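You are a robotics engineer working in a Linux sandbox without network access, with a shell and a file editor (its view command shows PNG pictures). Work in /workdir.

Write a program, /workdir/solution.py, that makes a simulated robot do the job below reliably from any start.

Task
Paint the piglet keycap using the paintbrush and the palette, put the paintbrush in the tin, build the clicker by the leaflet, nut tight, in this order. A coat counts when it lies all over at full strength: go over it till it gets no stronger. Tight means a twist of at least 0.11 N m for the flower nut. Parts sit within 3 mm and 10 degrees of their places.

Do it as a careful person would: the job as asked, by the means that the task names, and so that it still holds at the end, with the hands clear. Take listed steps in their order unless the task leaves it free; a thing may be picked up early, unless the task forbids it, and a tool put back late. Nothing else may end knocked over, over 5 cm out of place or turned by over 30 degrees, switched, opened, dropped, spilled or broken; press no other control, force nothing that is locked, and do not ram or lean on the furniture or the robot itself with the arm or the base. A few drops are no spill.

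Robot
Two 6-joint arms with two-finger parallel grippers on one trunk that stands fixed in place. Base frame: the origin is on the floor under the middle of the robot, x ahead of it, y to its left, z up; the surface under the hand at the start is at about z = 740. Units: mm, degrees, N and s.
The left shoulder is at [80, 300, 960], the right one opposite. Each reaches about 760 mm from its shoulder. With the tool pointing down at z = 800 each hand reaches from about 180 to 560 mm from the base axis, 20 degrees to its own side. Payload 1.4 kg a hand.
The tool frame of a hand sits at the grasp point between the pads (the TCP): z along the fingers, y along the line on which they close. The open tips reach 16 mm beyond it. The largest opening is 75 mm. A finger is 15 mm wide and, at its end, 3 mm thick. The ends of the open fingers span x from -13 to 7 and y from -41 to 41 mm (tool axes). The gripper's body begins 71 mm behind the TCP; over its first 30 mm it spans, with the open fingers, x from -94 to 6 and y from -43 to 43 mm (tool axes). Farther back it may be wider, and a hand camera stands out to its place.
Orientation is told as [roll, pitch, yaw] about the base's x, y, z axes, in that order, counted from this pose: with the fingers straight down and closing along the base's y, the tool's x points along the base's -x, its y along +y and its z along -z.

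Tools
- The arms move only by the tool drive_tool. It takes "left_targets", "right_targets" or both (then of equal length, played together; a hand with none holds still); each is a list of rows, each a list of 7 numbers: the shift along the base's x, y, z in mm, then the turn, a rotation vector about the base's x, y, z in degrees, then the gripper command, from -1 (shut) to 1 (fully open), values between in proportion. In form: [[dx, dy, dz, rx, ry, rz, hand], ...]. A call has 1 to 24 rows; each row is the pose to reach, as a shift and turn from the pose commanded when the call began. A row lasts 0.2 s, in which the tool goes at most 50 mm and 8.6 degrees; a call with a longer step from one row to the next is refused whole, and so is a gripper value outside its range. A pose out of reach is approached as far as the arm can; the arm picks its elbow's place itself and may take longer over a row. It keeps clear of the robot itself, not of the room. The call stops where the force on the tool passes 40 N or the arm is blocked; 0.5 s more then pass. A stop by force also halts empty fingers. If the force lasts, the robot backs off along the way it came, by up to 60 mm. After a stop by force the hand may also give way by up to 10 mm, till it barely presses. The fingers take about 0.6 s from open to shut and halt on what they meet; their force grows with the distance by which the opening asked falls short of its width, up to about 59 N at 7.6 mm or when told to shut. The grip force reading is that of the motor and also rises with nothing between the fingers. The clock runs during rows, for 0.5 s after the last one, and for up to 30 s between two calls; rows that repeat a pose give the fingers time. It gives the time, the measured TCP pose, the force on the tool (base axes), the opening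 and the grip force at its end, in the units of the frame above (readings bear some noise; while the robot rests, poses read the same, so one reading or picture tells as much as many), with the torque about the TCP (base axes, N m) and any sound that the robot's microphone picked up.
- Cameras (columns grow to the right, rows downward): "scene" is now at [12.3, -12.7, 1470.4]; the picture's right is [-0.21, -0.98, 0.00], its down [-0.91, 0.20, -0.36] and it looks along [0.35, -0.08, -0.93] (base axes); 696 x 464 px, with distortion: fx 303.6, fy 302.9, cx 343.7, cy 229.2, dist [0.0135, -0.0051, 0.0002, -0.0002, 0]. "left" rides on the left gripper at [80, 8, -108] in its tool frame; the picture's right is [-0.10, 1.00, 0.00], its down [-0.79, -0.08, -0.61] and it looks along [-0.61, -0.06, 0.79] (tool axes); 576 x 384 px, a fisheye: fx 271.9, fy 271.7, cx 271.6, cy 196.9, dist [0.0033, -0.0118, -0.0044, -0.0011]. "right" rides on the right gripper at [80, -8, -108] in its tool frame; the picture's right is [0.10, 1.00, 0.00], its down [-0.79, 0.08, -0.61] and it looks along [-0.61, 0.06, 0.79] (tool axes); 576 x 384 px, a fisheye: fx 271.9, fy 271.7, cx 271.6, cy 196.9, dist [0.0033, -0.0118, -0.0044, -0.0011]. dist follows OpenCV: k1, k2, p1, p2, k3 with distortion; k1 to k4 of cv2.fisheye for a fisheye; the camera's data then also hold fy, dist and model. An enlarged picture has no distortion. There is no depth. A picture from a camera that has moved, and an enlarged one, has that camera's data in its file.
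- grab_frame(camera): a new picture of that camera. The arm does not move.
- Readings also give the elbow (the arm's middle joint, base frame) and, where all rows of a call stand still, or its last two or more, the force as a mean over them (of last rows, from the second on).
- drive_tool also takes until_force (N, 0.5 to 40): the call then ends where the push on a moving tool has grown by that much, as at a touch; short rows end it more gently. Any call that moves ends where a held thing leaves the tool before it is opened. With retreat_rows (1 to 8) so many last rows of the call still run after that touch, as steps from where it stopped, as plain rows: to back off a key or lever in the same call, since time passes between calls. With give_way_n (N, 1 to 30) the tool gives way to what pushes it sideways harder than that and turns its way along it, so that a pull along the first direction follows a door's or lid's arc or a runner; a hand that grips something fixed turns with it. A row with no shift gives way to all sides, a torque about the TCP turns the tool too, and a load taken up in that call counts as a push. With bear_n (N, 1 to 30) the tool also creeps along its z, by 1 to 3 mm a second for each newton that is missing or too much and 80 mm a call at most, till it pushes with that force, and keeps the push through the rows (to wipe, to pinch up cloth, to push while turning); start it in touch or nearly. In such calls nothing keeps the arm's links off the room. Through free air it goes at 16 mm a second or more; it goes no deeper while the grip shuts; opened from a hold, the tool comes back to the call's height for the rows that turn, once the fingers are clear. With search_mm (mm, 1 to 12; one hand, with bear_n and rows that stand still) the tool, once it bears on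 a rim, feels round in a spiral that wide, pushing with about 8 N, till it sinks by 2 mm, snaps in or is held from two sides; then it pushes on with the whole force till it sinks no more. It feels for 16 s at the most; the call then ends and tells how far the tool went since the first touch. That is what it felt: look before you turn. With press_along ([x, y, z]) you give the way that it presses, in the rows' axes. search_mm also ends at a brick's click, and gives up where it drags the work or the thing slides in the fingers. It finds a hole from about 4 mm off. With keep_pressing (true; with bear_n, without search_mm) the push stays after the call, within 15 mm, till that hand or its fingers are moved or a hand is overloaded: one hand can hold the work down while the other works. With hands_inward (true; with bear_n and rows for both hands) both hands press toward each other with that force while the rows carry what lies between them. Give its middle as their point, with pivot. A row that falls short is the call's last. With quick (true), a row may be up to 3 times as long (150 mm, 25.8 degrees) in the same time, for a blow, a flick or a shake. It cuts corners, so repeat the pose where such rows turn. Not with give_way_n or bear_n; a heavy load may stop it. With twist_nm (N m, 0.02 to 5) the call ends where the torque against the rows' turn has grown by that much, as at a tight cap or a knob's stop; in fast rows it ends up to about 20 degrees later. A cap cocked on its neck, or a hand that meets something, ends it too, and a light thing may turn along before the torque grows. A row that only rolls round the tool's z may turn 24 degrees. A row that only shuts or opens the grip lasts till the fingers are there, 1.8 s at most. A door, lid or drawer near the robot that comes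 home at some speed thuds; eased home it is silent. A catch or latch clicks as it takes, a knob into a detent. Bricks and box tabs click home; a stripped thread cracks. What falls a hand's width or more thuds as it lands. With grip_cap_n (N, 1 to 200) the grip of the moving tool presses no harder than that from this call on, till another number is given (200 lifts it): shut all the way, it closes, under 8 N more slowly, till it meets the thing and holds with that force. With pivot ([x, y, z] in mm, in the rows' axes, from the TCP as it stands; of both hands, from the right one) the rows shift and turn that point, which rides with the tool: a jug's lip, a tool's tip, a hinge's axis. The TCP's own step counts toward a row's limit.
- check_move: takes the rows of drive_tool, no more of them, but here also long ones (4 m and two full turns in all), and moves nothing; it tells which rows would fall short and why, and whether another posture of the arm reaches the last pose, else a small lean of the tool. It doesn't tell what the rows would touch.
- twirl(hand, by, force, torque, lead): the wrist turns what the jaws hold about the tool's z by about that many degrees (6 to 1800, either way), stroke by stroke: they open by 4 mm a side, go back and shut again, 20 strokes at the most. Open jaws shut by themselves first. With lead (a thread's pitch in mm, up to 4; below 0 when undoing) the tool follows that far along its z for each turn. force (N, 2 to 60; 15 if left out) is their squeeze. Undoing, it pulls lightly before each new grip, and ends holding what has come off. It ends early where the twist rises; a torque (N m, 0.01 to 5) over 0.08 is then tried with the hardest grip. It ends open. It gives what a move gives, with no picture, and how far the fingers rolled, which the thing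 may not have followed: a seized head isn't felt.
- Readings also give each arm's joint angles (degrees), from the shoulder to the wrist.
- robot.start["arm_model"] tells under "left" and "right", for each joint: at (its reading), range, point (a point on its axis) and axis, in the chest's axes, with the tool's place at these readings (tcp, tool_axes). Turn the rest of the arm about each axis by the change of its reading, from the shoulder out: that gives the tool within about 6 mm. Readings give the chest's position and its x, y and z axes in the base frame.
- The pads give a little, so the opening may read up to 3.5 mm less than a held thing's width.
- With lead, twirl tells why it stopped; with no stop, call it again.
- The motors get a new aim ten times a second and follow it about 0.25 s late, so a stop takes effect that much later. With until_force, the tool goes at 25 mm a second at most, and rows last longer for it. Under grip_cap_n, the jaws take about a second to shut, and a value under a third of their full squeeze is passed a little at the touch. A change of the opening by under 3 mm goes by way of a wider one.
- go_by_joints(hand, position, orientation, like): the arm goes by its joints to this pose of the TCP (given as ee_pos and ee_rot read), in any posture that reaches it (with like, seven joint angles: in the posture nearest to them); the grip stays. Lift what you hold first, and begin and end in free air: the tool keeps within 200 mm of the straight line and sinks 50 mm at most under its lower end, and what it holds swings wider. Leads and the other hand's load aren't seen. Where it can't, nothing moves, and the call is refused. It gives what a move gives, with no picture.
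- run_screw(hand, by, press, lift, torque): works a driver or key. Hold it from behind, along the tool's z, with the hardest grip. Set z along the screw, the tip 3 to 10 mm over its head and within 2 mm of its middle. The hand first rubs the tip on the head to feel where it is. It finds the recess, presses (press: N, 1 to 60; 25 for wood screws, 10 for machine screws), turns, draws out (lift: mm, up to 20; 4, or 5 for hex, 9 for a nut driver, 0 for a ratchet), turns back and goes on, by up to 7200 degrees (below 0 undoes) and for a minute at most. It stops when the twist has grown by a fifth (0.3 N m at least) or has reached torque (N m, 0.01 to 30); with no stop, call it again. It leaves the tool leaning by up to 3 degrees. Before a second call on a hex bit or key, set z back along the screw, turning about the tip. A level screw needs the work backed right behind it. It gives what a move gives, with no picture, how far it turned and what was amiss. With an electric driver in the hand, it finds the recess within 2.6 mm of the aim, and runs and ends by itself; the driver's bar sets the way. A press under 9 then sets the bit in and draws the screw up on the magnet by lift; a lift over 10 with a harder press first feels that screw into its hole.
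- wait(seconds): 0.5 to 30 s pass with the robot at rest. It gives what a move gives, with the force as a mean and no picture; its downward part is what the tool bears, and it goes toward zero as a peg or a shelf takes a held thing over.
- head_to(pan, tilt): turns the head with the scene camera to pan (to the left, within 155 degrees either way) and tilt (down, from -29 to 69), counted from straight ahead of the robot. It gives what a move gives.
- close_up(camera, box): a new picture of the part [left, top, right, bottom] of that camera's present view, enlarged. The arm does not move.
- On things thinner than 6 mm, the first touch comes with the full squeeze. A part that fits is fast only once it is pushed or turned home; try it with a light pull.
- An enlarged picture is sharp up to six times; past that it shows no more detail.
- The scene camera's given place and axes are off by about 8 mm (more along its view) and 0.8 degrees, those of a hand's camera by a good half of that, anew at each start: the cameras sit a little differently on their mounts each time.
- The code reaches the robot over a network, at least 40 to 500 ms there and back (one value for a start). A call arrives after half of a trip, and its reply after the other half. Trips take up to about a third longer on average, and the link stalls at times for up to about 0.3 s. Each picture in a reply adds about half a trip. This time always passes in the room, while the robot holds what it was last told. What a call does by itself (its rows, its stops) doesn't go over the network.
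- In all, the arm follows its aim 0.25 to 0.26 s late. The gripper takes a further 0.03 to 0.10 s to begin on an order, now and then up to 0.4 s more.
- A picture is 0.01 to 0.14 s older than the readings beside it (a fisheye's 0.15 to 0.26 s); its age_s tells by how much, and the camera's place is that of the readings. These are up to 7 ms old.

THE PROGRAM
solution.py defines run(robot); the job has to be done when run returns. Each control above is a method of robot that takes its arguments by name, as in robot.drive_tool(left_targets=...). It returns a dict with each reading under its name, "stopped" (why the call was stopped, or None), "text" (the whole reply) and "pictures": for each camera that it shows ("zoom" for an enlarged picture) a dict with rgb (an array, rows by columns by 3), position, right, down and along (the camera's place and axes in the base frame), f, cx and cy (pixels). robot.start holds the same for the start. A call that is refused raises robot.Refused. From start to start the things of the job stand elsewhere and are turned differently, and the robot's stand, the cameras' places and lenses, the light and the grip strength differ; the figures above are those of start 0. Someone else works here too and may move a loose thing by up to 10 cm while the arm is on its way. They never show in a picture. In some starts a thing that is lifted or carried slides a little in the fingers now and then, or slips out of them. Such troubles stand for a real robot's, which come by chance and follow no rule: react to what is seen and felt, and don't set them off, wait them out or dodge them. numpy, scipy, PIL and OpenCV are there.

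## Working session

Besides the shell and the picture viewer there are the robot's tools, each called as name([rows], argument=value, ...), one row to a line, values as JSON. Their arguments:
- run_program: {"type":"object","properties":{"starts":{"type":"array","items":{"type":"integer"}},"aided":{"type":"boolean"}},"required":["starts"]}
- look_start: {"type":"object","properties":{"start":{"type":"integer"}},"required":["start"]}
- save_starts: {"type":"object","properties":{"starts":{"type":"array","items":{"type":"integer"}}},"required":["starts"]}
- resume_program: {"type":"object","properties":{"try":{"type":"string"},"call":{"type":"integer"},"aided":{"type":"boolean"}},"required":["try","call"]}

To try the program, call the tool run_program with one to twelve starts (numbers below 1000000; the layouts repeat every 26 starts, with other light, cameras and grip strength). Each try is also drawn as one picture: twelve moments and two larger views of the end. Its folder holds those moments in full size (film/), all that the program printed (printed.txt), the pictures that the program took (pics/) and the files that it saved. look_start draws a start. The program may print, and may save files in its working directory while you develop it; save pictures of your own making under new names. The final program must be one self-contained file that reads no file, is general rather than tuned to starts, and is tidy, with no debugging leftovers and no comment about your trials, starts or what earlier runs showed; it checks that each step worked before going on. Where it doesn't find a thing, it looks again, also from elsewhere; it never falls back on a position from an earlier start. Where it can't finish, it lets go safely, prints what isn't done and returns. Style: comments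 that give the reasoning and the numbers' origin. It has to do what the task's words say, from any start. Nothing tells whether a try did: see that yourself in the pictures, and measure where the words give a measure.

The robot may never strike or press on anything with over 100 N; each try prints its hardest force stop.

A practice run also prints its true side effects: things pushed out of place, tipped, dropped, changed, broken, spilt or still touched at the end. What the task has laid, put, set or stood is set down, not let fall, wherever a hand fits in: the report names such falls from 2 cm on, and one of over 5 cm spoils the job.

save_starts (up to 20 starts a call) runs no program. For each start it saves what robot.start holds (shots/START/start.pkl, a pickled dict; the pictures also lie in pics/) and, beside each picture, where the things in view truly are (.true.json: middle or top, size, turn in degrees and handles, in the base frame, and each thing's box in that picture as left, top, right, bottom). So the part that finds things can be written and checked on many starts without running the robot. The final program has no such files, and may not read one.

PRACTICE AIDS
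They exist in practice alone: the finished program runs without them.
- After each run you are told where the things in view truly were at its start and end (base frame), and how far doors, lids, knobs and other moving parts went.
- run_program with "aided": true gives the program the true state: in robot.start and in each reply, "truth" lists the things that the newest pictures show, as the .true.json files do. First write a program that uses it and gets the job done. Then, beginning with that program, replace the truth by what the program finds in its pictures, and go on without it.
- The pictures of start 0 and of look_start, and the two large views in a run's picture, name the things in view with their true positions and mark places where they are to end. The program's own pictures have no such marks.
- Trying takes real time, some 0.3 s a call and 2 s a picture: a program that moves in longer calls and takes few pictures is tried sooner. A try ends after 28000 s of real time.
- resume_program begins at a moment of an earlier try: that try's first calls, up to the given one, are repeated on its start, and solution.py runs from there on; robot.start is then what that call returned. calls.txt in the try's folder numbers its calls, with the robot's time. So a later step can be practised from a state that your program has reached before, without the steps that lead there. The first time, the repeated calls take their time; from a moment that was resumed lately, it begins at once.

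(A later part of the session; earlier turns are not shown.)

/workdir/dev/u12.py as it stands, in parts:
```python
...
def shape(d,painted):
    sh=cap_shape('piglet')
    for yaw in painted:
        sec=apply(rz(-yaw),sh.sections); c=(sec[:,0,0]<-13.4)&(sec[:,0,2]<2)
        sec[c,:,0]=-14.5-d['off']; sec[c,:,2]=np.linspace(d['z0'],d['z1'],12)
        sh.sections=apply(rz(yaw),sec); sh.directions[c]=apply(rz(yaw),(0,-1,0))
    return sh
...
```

```bash
cd /workdir; python3 dev/walls.py 083; sed -n 1960,2378p solution.py
```

```text
083_start284 [(160, 25), (265, 29), (355, 24), (443, 23)]
083_start285 [(179, 23), (266, 20), (355, 23), (442, 23)]
083_start286 [(198, 31), (277, 19), (359, 21), (439, 20)]
083_start287 [(159, 22), (251, 23), (335, 20), (422, 23)]
083_start288 [(162, 21), (246, 21), (329, 21), (413, 23)]
083_start289 [(180, 22), (263, 21), (350, 23), (433, 23)]
083_start290 [(166, 26), (254, 23), (334, 19), (419, 23)]
083_start291 [(155, 23), (245, 23), (345, 29), (434, 25)]
083_start292 [(248, 34), (342, 25), (423, 21), (506, 23)]
083_start293 [(154, 21), (245, 25), (331, 23), (409, 21)]
083_start294 [(166, 23), (248, 19), (340, 25), (429, 24)]
083_start295 [(182, 23), (264, 20), (349, 23), (437, 25)]
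        view = self.picture(eye, apply(tin, KINDS["tin"].corners()))
        rgb, _ = view.plan(tin @ up(TIN_FLOOR + BRUSH_RADIUS), (122, 32), 1.0)
        length = np.isin(view.colours(rgb), REDS).any(1).sum()
        return length > 100


# ---------------------------------------------------------------------------------------------
# Building the clicker. The left hand, on whose side the parts lie, puts them on.
# ---------------------------------------------------------------------------------------------

BUILDER = "left"
NUT_GRASP = Grasp(25.5, 9, 6.5)     # high on the nut, so that the fingertips never rub on the cover
# The other hand takes the base at its far end and leans away from the stud.
STEADYING = [Grasp(48, 12, 6, -85, yaw, lean * way) for yaw, way in ((0, -1), (180, 1))
             for lean in (0, 15, 30)]
NUT_RESTS = 33.0        # where the nut drops to on the stud before its thread takes
# The nut goes down by 5.7 mm in six turns. Over the last 200 degrees its twist grows to 0.2 N m,
# and then it stops dead. The task asks for 0.11; the joints' friction may feign as much.
NUT_TRAVEL, TIGHT = 5.7, 0.25
# The nut's bore takes the stud from 0.8 mm off at most, and the aim is not much better. So it is
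# tried at the aim and on rings round it: the first finds the stud within 1.4 mm, both within 2.4.
NUT_SPOTS = [apply(rz(360 * step / count), (radius, 0, 0))
             for radius, count in ((0, 1), (1.1, 5), (2.0, 10)) for step in range(count)]
# Where another part is aimed, try after try. A miss is mostly mended by a fresh look; if not, its
# distance from the camera is most likely misjudged, and that is along the base.
AIMS = np.array([(0, 0, 0), (0, 0, 0), (-1, 0, 0), (1, 0, 0), (0, 1, 0), (0, -1, 0), (-2, 0, 0),
                 (2, 0, 0)])


def clicker_kind(parts):
    return Kind(base_shape(parts), (215, 48, 48), [(211, 44, 0, ["yellow", "wood", "green"])],
                range(0, 180, 4), EITHER_WAY, share=KINDS["base"].share)


def over_nut(nut, yaw):
    """The tool's pose that grips the nut, however that is turned."""
    return at(*nut[:3, 3]) @ rz(yaw) @ NUT_GRASP.pose()


class Builder(Painter):

    def __init__(self, robot):
        super().__init__(robot)
        self.parts = []         # what is on the base
        self.nut_start = None   # the nut's height before it was first turned
        self.nut_turns = 0.0
        self.nut_has_missed = False

    def count_as_built(self, parts):
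        self.parts = parts
        self.kinds["base"] = clicker_kind(parts) if parts else KINDS["base"]

    def seat_scores(self, name, base):
        """The grasps with which a part can be put on the base."""
        # The more the hand leans back, the worse its camera judges distances along the base, and
        # beyond 30 degrees it comes down on the switches. Leaning the other way, the nut hides
        # the stud, and the fingers' sloping backs meet the next cap. They shut across the base.
        keys = [(BUILDER, grasp) for grasp in GRASPS[name]
                if -30 <= grasp.lean <= (30 if name == "cover" else 0)
                and (name not in CAPS or grasp.yaw % 180 == 0)]
        scores = {key: score - (key[1].lean / 14) ** 2 for key, score
                  in self.grasp_scores(name, base @ SEATS[name], keys, ("base",)).items()}
        if name != "nut":
            return scores
        # The nut may go on turned any way.
        return {(BUILDER, other): score for (_, grasp), score
                in sorted(scores.items(), key=lambda item: item[1])
                for other in GRASPS[name] if other.lean == grasp.lean}

    def nut_plan(self, base):
        """How the nut is best turned: a score, the hand, the tool's yaws at the start and end of
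        a stroke, and the grasp by which the other hand steadies the base."""
        stud, best = at(*apply(base, SEATS["nut"][:3, 3])), (-np.inf, None, 0, 0, None)
        holds = self.grasp_scores("base", base, itertools.product(SIDE, STEADYING))
        for (helper, grasp), score in sorted(holds.items(), key=lambda item: -item[1]):
            if score + 4 < best[0]:
                break
            side = other_side(helper)
            room = self.room(side, NUT_GRASP.opening, ("base", "nut"), alone=True)
            room.other_arm = whole_arm(helper, inverse(helper, base @ grasp.pose()), grasp.width)
            yaws = inverse(side, stud @ DOWN)[0] + np.arange(100, -101, -10)
            free = [room.ease(stud @ rz(yaw) @ NUT_GRASP.pose()) > 6 for yaw in yaws]
            run = max(([yaw for yaw, _ in run] for is_free, run in itertools.groupby(
                zip(yaws, free), key=lambda pair: pair[1]) if is_free), key=len, default=[0])
            sweep = min(run[0] - run[-1], 160)      # as much as one call can turn
            middle = (run[0] + run[-1]) / 2
            if sweep >= 40:
                best = max(best, (min(score + 4, (sweep - 60) / 5), side, middle + sweep / 2,
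                                  middle - sweep / 2, grasp), key=lambda plan: plan[0])
        return best

    def site_score(self, base, least=-np.inf):
        """How well the rest of the clicker can be built at `base`, if better than `least`."""
        score = np.inf
        for name in ("hen", "piglet", "cover", "nut"):
            if score > least:
                score = min(score, max(self.seat_scores(name, base).values(), default=-np.inf))
        return min(score, self.nut_plan(base)[0]) if score > least else score

    def site_base(self):
        """Move the base if the hands have too little room or reach to build on it where it is."""
        if "base" in self.lifts:
            here, stay = self.ways_to_take("base"), self.site_score(self.place("base")) + 4
        else:
            here, stay = {(side, self.grasps[side]): 0 for side in self.loads}, -np.inf
        if self.parts:      # the cover hides the housings
            here = {key: score for key, score in here.items() if key[1].tip < BASE_TOP}
        best, top = (stay, None, None), max(here.values(), default=0)
        spots = self.free_spots("base", (360, 70), range(0, 360, 15), 20)
        for spot in itertools.islice(spots, 900):
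            if best[0] >= 8:
                break
            score = self.site_score(spot, best[0])
            if score > best[0]:
                there = self.grasp_scores("base", spot)
                carry = best_shared(here, there)[0] - top
                score = min(score, max(carry, 3))      # a relay is worse than any fair site
                if score > best[0] and there:
                    best = score, spot, there
        _, spot, there = best
        if spot is not None:
            self.put_down(self.fetch("base", {key: score for key, score in there.items()
                                              if not self.parts or key[1].tip < BASE_TOP}), spot)

    def seat(self, name, height):
        """A part's place on the base, raised to `height` above the base's underside."""
        return self.place("base") @ up(height - SEATS[name][2, 3]) @ SEATS[name]

    def bring(self, name, height, offset=up(0)):
        """Hold a part at `height` and `offset` from its seat, after looking past it at the base.

        Gives the tool's pose as a function of the part's height.
        """
        def tool(height, aside=0):
            return self.carrying(BUILDER, self.seat(name, height) @ at(0, aside, 0) @ offset)

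        self.locate("base")
        if self.site_score(self.place("base")) == -np.inf:
            for side in list(self.loads):
                self.put_aside(side)
            self.site_base()
        self.fetch(name, self.seat_scores(name, self.place("base")))
        if name == "nut":
            seat = self.seat(name, height)
            offset = inv(seat) @ self.easiest(
                BUILDER, [(abs(inverse(BUILDER, self.carrying(BUILDER, seat @ rz(yaw)))[5]) / 20,
                           seat @ rz(yaw)) for yaw in range(0, 360, 15)], ("base",))
        # The cover hides the base from straight above.
        room = self.room(BUILDER, None, ("base",), (name, self.hold(BUILDER)), alone=True)
        asides = [aside for aside in (45, -45) if name == "cover"
                  and room.ease(tool(height + 14, aside)) > 0]
        # The nut hides the stud's top from less than 30 mm above it.
        near = height + (28 if name == "nut" else 7)
        for aside in asides or (0,):
            self.approach(BUILDER, tool(near + 7, aside))
            self.confirm(BUILDER, "base")
        self.move(BUILDER, tool(near))
        self.look_in_hand(BUILDER)
        if name != "cover":
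            self.confirm(BUILDER, "base")
        if name == "nut":
            self.aim_at_stud()
        self.settle(BUILDER, tool(height), 0.6)
        return tool

    def tries(self, name, height, step):
        """Bring a part over its seat, and after each miss lift it and bring it anew."""
        drift = np.zeros(3)     # the soft arm comes down beside its aim, much alike each time
        for spot in step * AIMS:
            yield self.bring(name, height, at(*(spot - drift)))
            drift[:2] += 0.6 * (gap(self.seat(name, 0), self.load_pose(BUILDER))[:2] - spot[:2])
            self.rise(BUILDER, 50, 5.0)
        self.doubt_base()

    def doubt_base(self):
        """After many misses, have the whole base looked at afresh from the head."""
        self.note_place("base", self.place("base"))
        self.lost.add("base")

    def part_height(self):
        """How high the part in the hand is above the base's underside."""
        self.look_in_hand(BUILDER)
        return self.load_pose(BUILDER)[2, 3] - TABLE_Z

    def find_part(self, side, name, guess):
        """The pose of a part that should be near `guess` on the base, or None."""
        kind, guess = self.kinds[name], inv(self.camera(side)) @ guess
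        view = self.picture(side, apply(guess, kind.corners()), 12)
        turns = kind.others if name == "nut" else [rz(0)]
        fit = max((Fit(view, kind.shape, guess @ turned, (4, 4, 4, 1, 1, 20), 4,
                       self.screens(side, False)) for turned in turns), key=lambda fit: fit.share)
        return self.camera(side, view) @ fit.pose if fit.share >= 0.45 else None

    def leave(self, name, height):
        """Let go of a part, and see that it stays on its seat at `height`."""
        self.count_as_built(self.parts + [name])
        self.release(BUILDER)
        for _ in range(3):
            pose = self.find_part(BUILDER, name, self.seat(name, height))
            if pose is not None and norm(gap(self.seat(name, height), pose)[:3]) < 5:
                return
            self.rise(BUILDER, 20)
            self.look_at(BUILDER, "base")
        self.count_as_built(self.parts[:-1])
        raise Trouble(f"the {name} has not stayed on its seat")

    def fit_part(self, name):
        if name in self.parts:      # the last try came to grief only after it had let go
            return
        if name == "cover":
            self.fit_cover()
        elif name == "nut":
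            self.start_nut()
        else:
            self.fit_cap(name)

    def fit_cover(self):
        # Its hole takes the stud from about 1.5 mm off.
        for tool in self.tries("cover", STEM_TOP + 3, 1.6):
            self.move(BUILDER, tool(BASE_TOP - 2), 2.5, until_force=30)
            height = self.part_height()
            if BASE_TOP + 4 < height < HOUSING_TOP - 1:     # the soft arm has stopped short
                self.move(BUILDER, tool(BASE_TOP - 4), 2.5, until_force=30)
                height = self.part_height()
            if height <= BASE_TOP + 4:
                self.leave("cover", BASE_TOP)
                return
        raise Trouble("the cover catches on the stud or the switches")

    def aim_at_stud(self):
        """Shift the base's place to where its stud is seen; its outline may be 2 mm out."""
        guess = inv(self.camera(BUILDER)) @ self.place("base")
        view = self.picture(BUILDER, apply(guess, STUD.points()), 10)
        guess = inv(self.camera(BUILDER, view)) @ self.place("base")
        fit = max((Fit(view, STUD, guess @ at(x, y, 0), (2, 2, 0.01, 0.01, 0.01, 0.01), 1.5,
                       self.screens(BUILDER)) for x in (-1.5, 1.5) for y in (-1.5, 1.5)),
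                  key=lambda fit: fit.count)
        if fit.share >= 0.6 and fit.count >= 15:
            self.note_place("base", self.camera(BUILDER, view) @ fit.pose, 0.0, (3, 3, 2))

    def start_nut(self):
        """Set the nut down lightly on the stud, spot after spot, till it sinks."""
        tool = self.bring("nut", STUD_TOP + 4)
        sent, down = tool(STUD_TOP + 4), np.linspace(STUD_TOP + 4, NUT_RESTS - 3, 10)
        drift = np.zeros(3)     # how far the soft arm comes down beside its aim
        # Let go of on the stud's top, the nut would topple, and heights may be 2 mm out. So it
        # must come down by three quarters of the way, from there as known or as felt.
        sunk = STUD_TOP - 0.75 * (STUD_TOP - NUT_RESTS)
        for spot in NUT_SPOTS if self.nut_has_missed else NUT_SPOTS[:6]:    # first a fresh look
            high, aside = sent[2, 3] - tool(0)[2, 3], at(*(spot - drift))
            tools = [aside @ tool(height) for height in np.r_[np.arange(high, down[0], -3), down,
                                                              down[-1]]]
            self.trace(BUILDER, [sent] + tools)
            height = self.load_pose(BUILDER)[2, 3] - TABLE_Z
            if height < sunk and self.part_height() < sunk:
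                self.leave("nut", NUT_RESTS)
                return
            sunk = max(sunk, height - 0.75 * (STUD_TOP - NUT_RESTS))
            drift[:2] += 0.5 * (self.load_pose(BUILDER) - self.seat("nut", 0))[:2, 3] - spot[:2] / 2
            sent = aside @ tool(STUD_TOP + 14)
            self.trace(BUILDER, [tools[-1], aside @ tool(STUD_TOP + 5), sent])
        if self.nut_has_missed:
            self.doubt_base()
        self.nut_has_missed = True
        raise Trouble("the nut has missed the stud")

    def tighten_nut(self):
        """Turn the nut down stroke by stroke while the other hand holds the base."""
        self.locate("base")
        if self.nut_plan(self.place("base"))[1] is None:
            self.site_base()
        _, side, first, last, grasp = self.nut_plan(self.place("base"))
        if side is None:
            raise Trouble("the hands have no room to turn the nut")
        self.park(side)
        self.grip(other_side(side), "base", grasp)
        self.open_to(side, NUT_GRASP.opening)
        self.travel(side, over_nut(self.seat("nut", NUT_RESTS + 28), first))
        self.confirm(side, "base")
        nut, stops = self.seat("nut", NUT_RESTS - NUT_TRAVEL / 2), 0
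        for stroke in range(int(10 * 360 / (first - last))):
            nut = self.find_part(side, "nut", nut)
            if nut is None:
                raise Trouble("the nut is not on its stud")
            if stroke == 0:
                self.settle(side, up(14) @ over_nut(nut, first))
            self.nut_start = self.nut_start or nut[2, 3]
            left = NUT_TRAVEL - self.nut_start + nut[2, 3]
            # A stop takes effect 0.25 s late, and against the dead stop the twist grows by
            # 0.17 N m a degree. So the last turn or two go slowly.
            pace = 8 if left > 1.6 and self.nut_turns < 5 else 2
            stopped, turned = self.turn_nut(side, nut, first, last, pace)
            self.nut_turns += turned / 360
            stops = stops + 1 if stopped else 0
            if stops > 1 and turned < 20:       # it goes no farther from a fresh grip either
                if left > 2.5 and self.nut_turns < 4.5:
                    raise Trouble("the nut has jammed on its way down")
                self.rise(side, 45)
                self.open_to(other_side(side), grasp.opening)
                self.rise(other_side(side), 60)
                self.state.loosen("base", (3, 3, 2))    # both soft arms have given way with it
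                return
            back = np.linspace(first - turned, first, int(turned / 8) + 2)
            self.trace(side, [over_nut(nut, yaw) for yaw in np.r_[back, first]])
        raise Trouble("the nut does not come tight")

    def turn_nut(self, side, nut, first, last, pace):
        """One stroke at `pace` degrees a row; whether the twist stopped it, and how far it went."""
        for _ in range(3):      # the joints may jump past their aim as they come unstuck
            self.move(side, over_nut(nut, first), 4.0)
            if norm(self.shift_to(side, over_nut(nut, first))[:3]) < 6:
                break
        else:
            raise Trouble("a finger has caught on the nut")
        self.open_to(side, SHUT)
        # Sent 3 mm low, the hand bears on the nut just enough for the thread to take.
        tools = [up(-3 * (yaw < first)) @ over_nut(nut, yaw)
                 for yaw in np.linspace(first, last, int((first - last) / pace) + 1)]
        for row in range(0, len(tools) - 1, 24):
            stopped = self.trace(side, tools[row:row + 25], twist_nm=TIGHT)
            if abs(self.width(side) - NUT_GRASP.width) > 4:
                raise Trouble("the fingers have slipped off the nut")
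            if stopped:
                break
        turned = gap(tools[0], self.tool(side))[5]
        self.open_to(side, NUT_GRASP.opening)
        return bool(stopped), np.clip(turned, 0, first - last)

    def fit_cap(self, name):
        """Press a cap on to its stem till it clicks; the switch gives way by 3 mm under it."""
        hover = STEM_TOP + 5
        # The socket takes the stem from 2 mm off.
        for count, tool in enumerate(self.tries(name, hover, 2.7)):
            low = CAP_SEAT - (24 if count else 16)      # the arm gives way by about 2 mm a newton
            down = [tool(height) for height in np.r_[np.linspace(hover, low, 16), low, low]]
            back = [tool(height) for height in np.linspace(low, CAP_SEAT, 6)]
            stopped = self.trace(BUILDER, down, until_force=30)     # the click itself may stop it
            if "snap" in self.reading["text"]:
                del self.loads[BUILDER]
                self.count_as_built(self.parts + [name])
                if not stopped:         # a stop has taken the push off already
                    self.trace(BUILDER, back)
                self.release(BUILDER)
                return
        raise Trouble(f"the {name} does not click on")


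# ---------------------------------------------------------------------------------------------
# The job
# ---------------------------------------------------------------------------------------------

TRIES = 8


class Job(Builder):

    def steps(self):
        yield "look over the table", self.survey
        for side in SIDE:
            yield f"calibrate the {side} arm", functools.partial(self.calibrate, side)
        for count in ("first", "second", "third", "fourth"):
            yield f"paint the piglet's {count} wall", self.paint_wall
        yield "put the brush in the tin", self.put_brush_away
        yield "lay the piglet down", self.empty_hands
        yield "make room to build", self.site_base
        yield "put the cover on", functools.partial(self.fit_part, "cover")
        yield "put the nut on", functools.partial(self.fit_part, "nut")
        yield "tighten the nut", self.tighten_nut
        for animal in CAPS:
            yield f"click the {animal} on", functools.partial(self.fit_part, animal)
        yield "take the hands away", self.withdraw

    def empty_hands(self):
        for side in list(self.loads):
            self.put_aside(side)

    def withdraw(self):
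        self.empty_hands()
        for side in SIDE:
            self.park(side)

    def recover(self):
        """Let go of whatever is not being carried, and lift both hands into free air."""
        for side in SIDE:
            if side not in self.loads and self.openings[side] == SHUT:
                self.open_to(side, max(self.width(side) + 18, 43))
            for _ in range(3):      # a hand that was pressing rises less than it is told to
                missing = TABLE_Z + 80 - self.tool(side)[2, 3]
                if missing > 10:
                    # From under the slab's edge it has to come out as it rises.
                    above = inverse(side, up(missing) @ self.read(side))
                    hand = hand_balls(side, self.width(side))
                    outward = np.clip(self.body_margin - body_clearance(side, above, hand), 0, 30)
                    self.shift(side, np.r_[outward, 0, missing, 0, 0, 0], 8.0)

    def attempt(self, task, step):
        """Do a step, and after trouble take it up again from what is then seen and held."""
        for count in range(TRIES):
            try:
                if count:
                    self.recover()
                step()
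                return True
            except Exception as trouble:    # a refused call or a fit that breaks down as well
                print(f"{task}: {trouble}")
        return False


def run(robot):
    job = Job(robot)
    steps = list(job.steps())
    while steps and job.attempt(*steps[0]):
        del steps[0]
    if steps:
        job.attempt("let go", job.recover)
        job.attempt("take the hands away", job.withdraw)
        print("Not done:", "; ".join(task for task, _ in steps))
    else:
        print("Done.")
```

View /workdir/view/a.png

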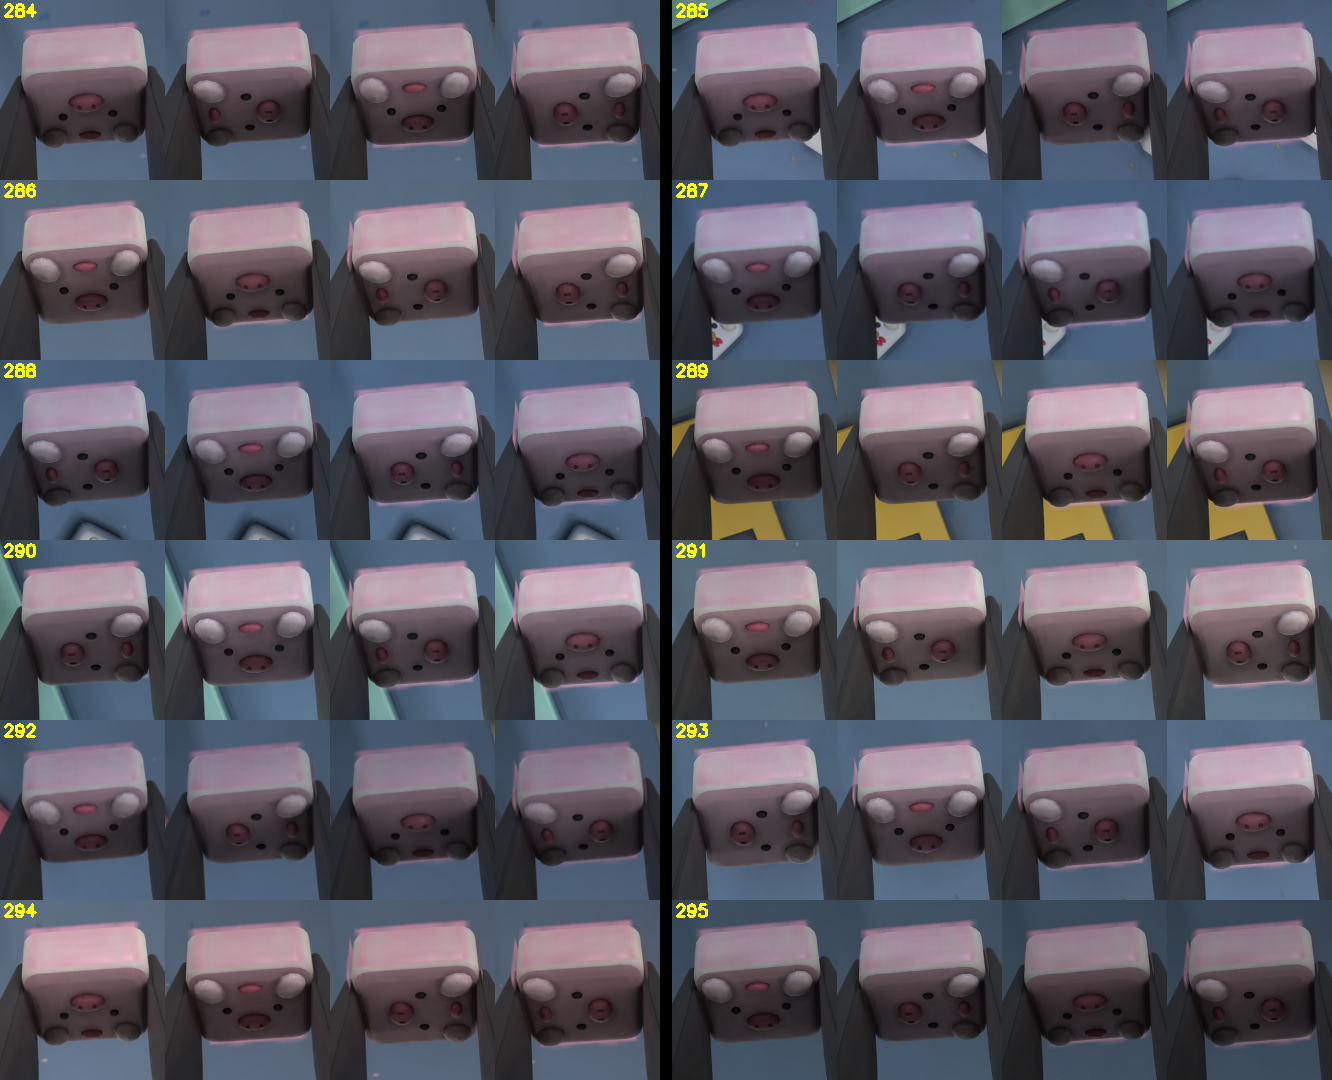

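View /workdir/runs/083_start285/film.png

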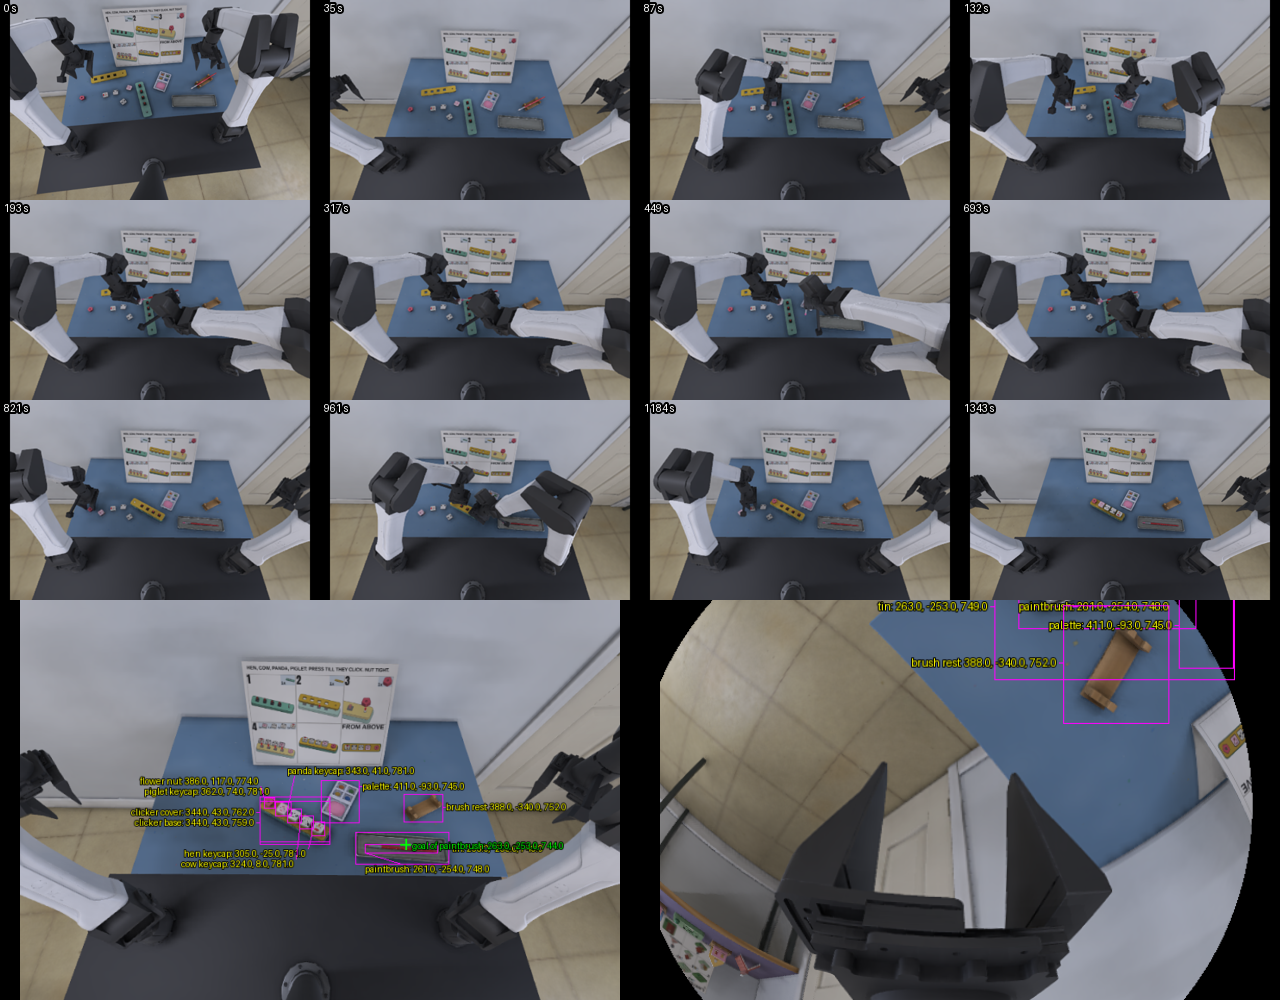

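```bash
cd /workdir; ls runs/083_start284; grep -n -i "twist\|torque" runs/083_start284/calls.txt | tail -8 | cut -c1-260; echo; tail -5 runs/083_start284/calls.txt | cut -c1-200
```

```text
calls.txt
film
film.png
pics
printed.txt
solution.py

742 1378.1 s drive_tool
743 1379.4 s drive_tool
744 1381.0 s drive_tool
745 1386.1 s drive_tool
746 1387.7 s drive_tool
```

```bash
cd /workdir; python3 - <<'EOF'
import cv2,glob,numpy as np
ims=[]
for d in sorted(glob.glob('runs/083_start*')):
    im=cv2.imread(d+'/film.png'); 
    c=im[600:1000,20:620][90:330,90:510]
    c=cv2.resize(c,(525,300)); cv2.putText(c,d[-3:],(3,18),0,.6,(0,255,255),2); ims.append(c)
cv2.imwrite('view/b.png',np.vstack([np.hstack(ims[i:i+3]) for i in range(0,12,3)]))
EOF
ls runs/083_start284/film | head -20
```

```text
00_0s.png
01_36s.png
02_96s.png
03_141s.png
04_216s.png
05_306s.png
06_487s.png
07_676s.png
08_838s.png
09_980s.png
10_1217s.png
11_1388s.png
```

```bash
cd /workdir; python3 - <<'EOF'
import cv2,glob,numpy as np
ims=[]
for d in sorted(glob.glob('runs/083_start*')):
    im=cv2.imread(sorted(glob.glob(d+'/film/*.png'))[-1]); h,w=im.shape[:2]
    c=im[int(.3*h):int(.75*h),int(.25*w):int(.8*w)]
    c=cv2.resize(c,(530,290),interpolation=cv2.INTER_CUBIC); cv2.putText(c,d[-3:],(3,18),0,.6,(0,255,255),2); ims.append(c)
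cv2.imwrite('view/b.png',np.vstack([np.hstack(ims[i:i+3]) for i in range(0,12,3)]))
EOF
grep -h "stroke\|nut" runs/082_start276/log.txt | grep -v "> drive" | tail -12 | cut -c1-220; grep -n "twist" runs/082_start276/log.txt | tail -4 | cut -c1-330
```

```text
[955 1807] part left nut 0.88 92 [ -0.63   0.6   -0.93  -0.28  -0.1  -15.4 ] #295
[955 1807]   truth nut [267.0, 102.0, 775.0] -26.00 0 [768.0, 782.0] | est 
[962 1830] stroke 11 1.15 False 158.92 
[964 1834] part left nut 0.86 89 [  0.48  -0.76  -0.88  -0.18   0.11 -14.88] #296
[964 1834]   truth nut [267.0, 102.0, 775.0] 175.00 0 [768.0, 782.0] | est 
[971 1857] stroke 12 0.81 False 158.64 
[973 1862] part left nut 0.86 89 [ -0.82   0.49  -1.01  -0.02   0.18 -15.92] #297
[973 1862]   truth nut [268.0, 102.0, 774.0] 15.00 0 [767.0, 781.0] | est 
[979 1886] stroke 13 -0.22 True 127.61 
[981 1890] part left nut 0.88 92 [ 0.02  0.09 -0.24  0.08 -0.23 18.14] #298
[981 1890]   truth nut [268.0, 103.0, 774.0] -110.00 0 [767.0, 781.0] | est 
[985 1896] stroke 14 -0.24 True 2.48 
1556:[976 1871]    > drive l 24 [-0.5, -0.2, -3.7, -1.8, -1.8, -47.9, -1.0] {'twist_nm': 0.25} => [264.7, 100.0, 791.6] [-2.4, 2.9, 5.4] F [-4.2, 3.9, 1.1] T [-0.37, -0.09, 0.1] w 25.20 57.20 
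1558:[977 1876]    > drive l 24 [-1.2, 0.1, -1.5, -1.8, -1.5, -47.9, -1.0] {'twist_nm': 0.25} => [264.2, 100.9, 790.3] [-3.8, 0.5, -42.1] F [-1.1, 2.7, 1.3] T [-0.27, 0.06, 0.05] w 25.10 56.70 
1560:[978 1885]    > drive l 24 [-1.3, 0.4, -1.7, -1.9, -1.3, -47.9, -1.0] {'twist_nm': 0.25} => [264.2, 101.4, 789.6] [-3.9, -0.9, -74.8] F [-1.0, 0.2, -0.3] T [-0.05, 0.05, -0.02] w 25.10 57.10 stopped in row 18 (left hand): the torque grew by the amount asked; the commanded pose is now the measured one
1570:[984 1894]    > drive l 24 [-0.5, -0.2, -3.7, -1.8, -1.8, -47.9, -1.0] {'twist_nm': 0.25} => [266.3, 99.8, 792.9] [0.2, 3.4, 50.3] F [0.7, 0.1, 0.0] T [-0.12, -0.11, -0.05] w 24.10 56.80 stopped in row 3 (left hand): the torque grew by the amount asked; the commanded pose is now the measured one
```

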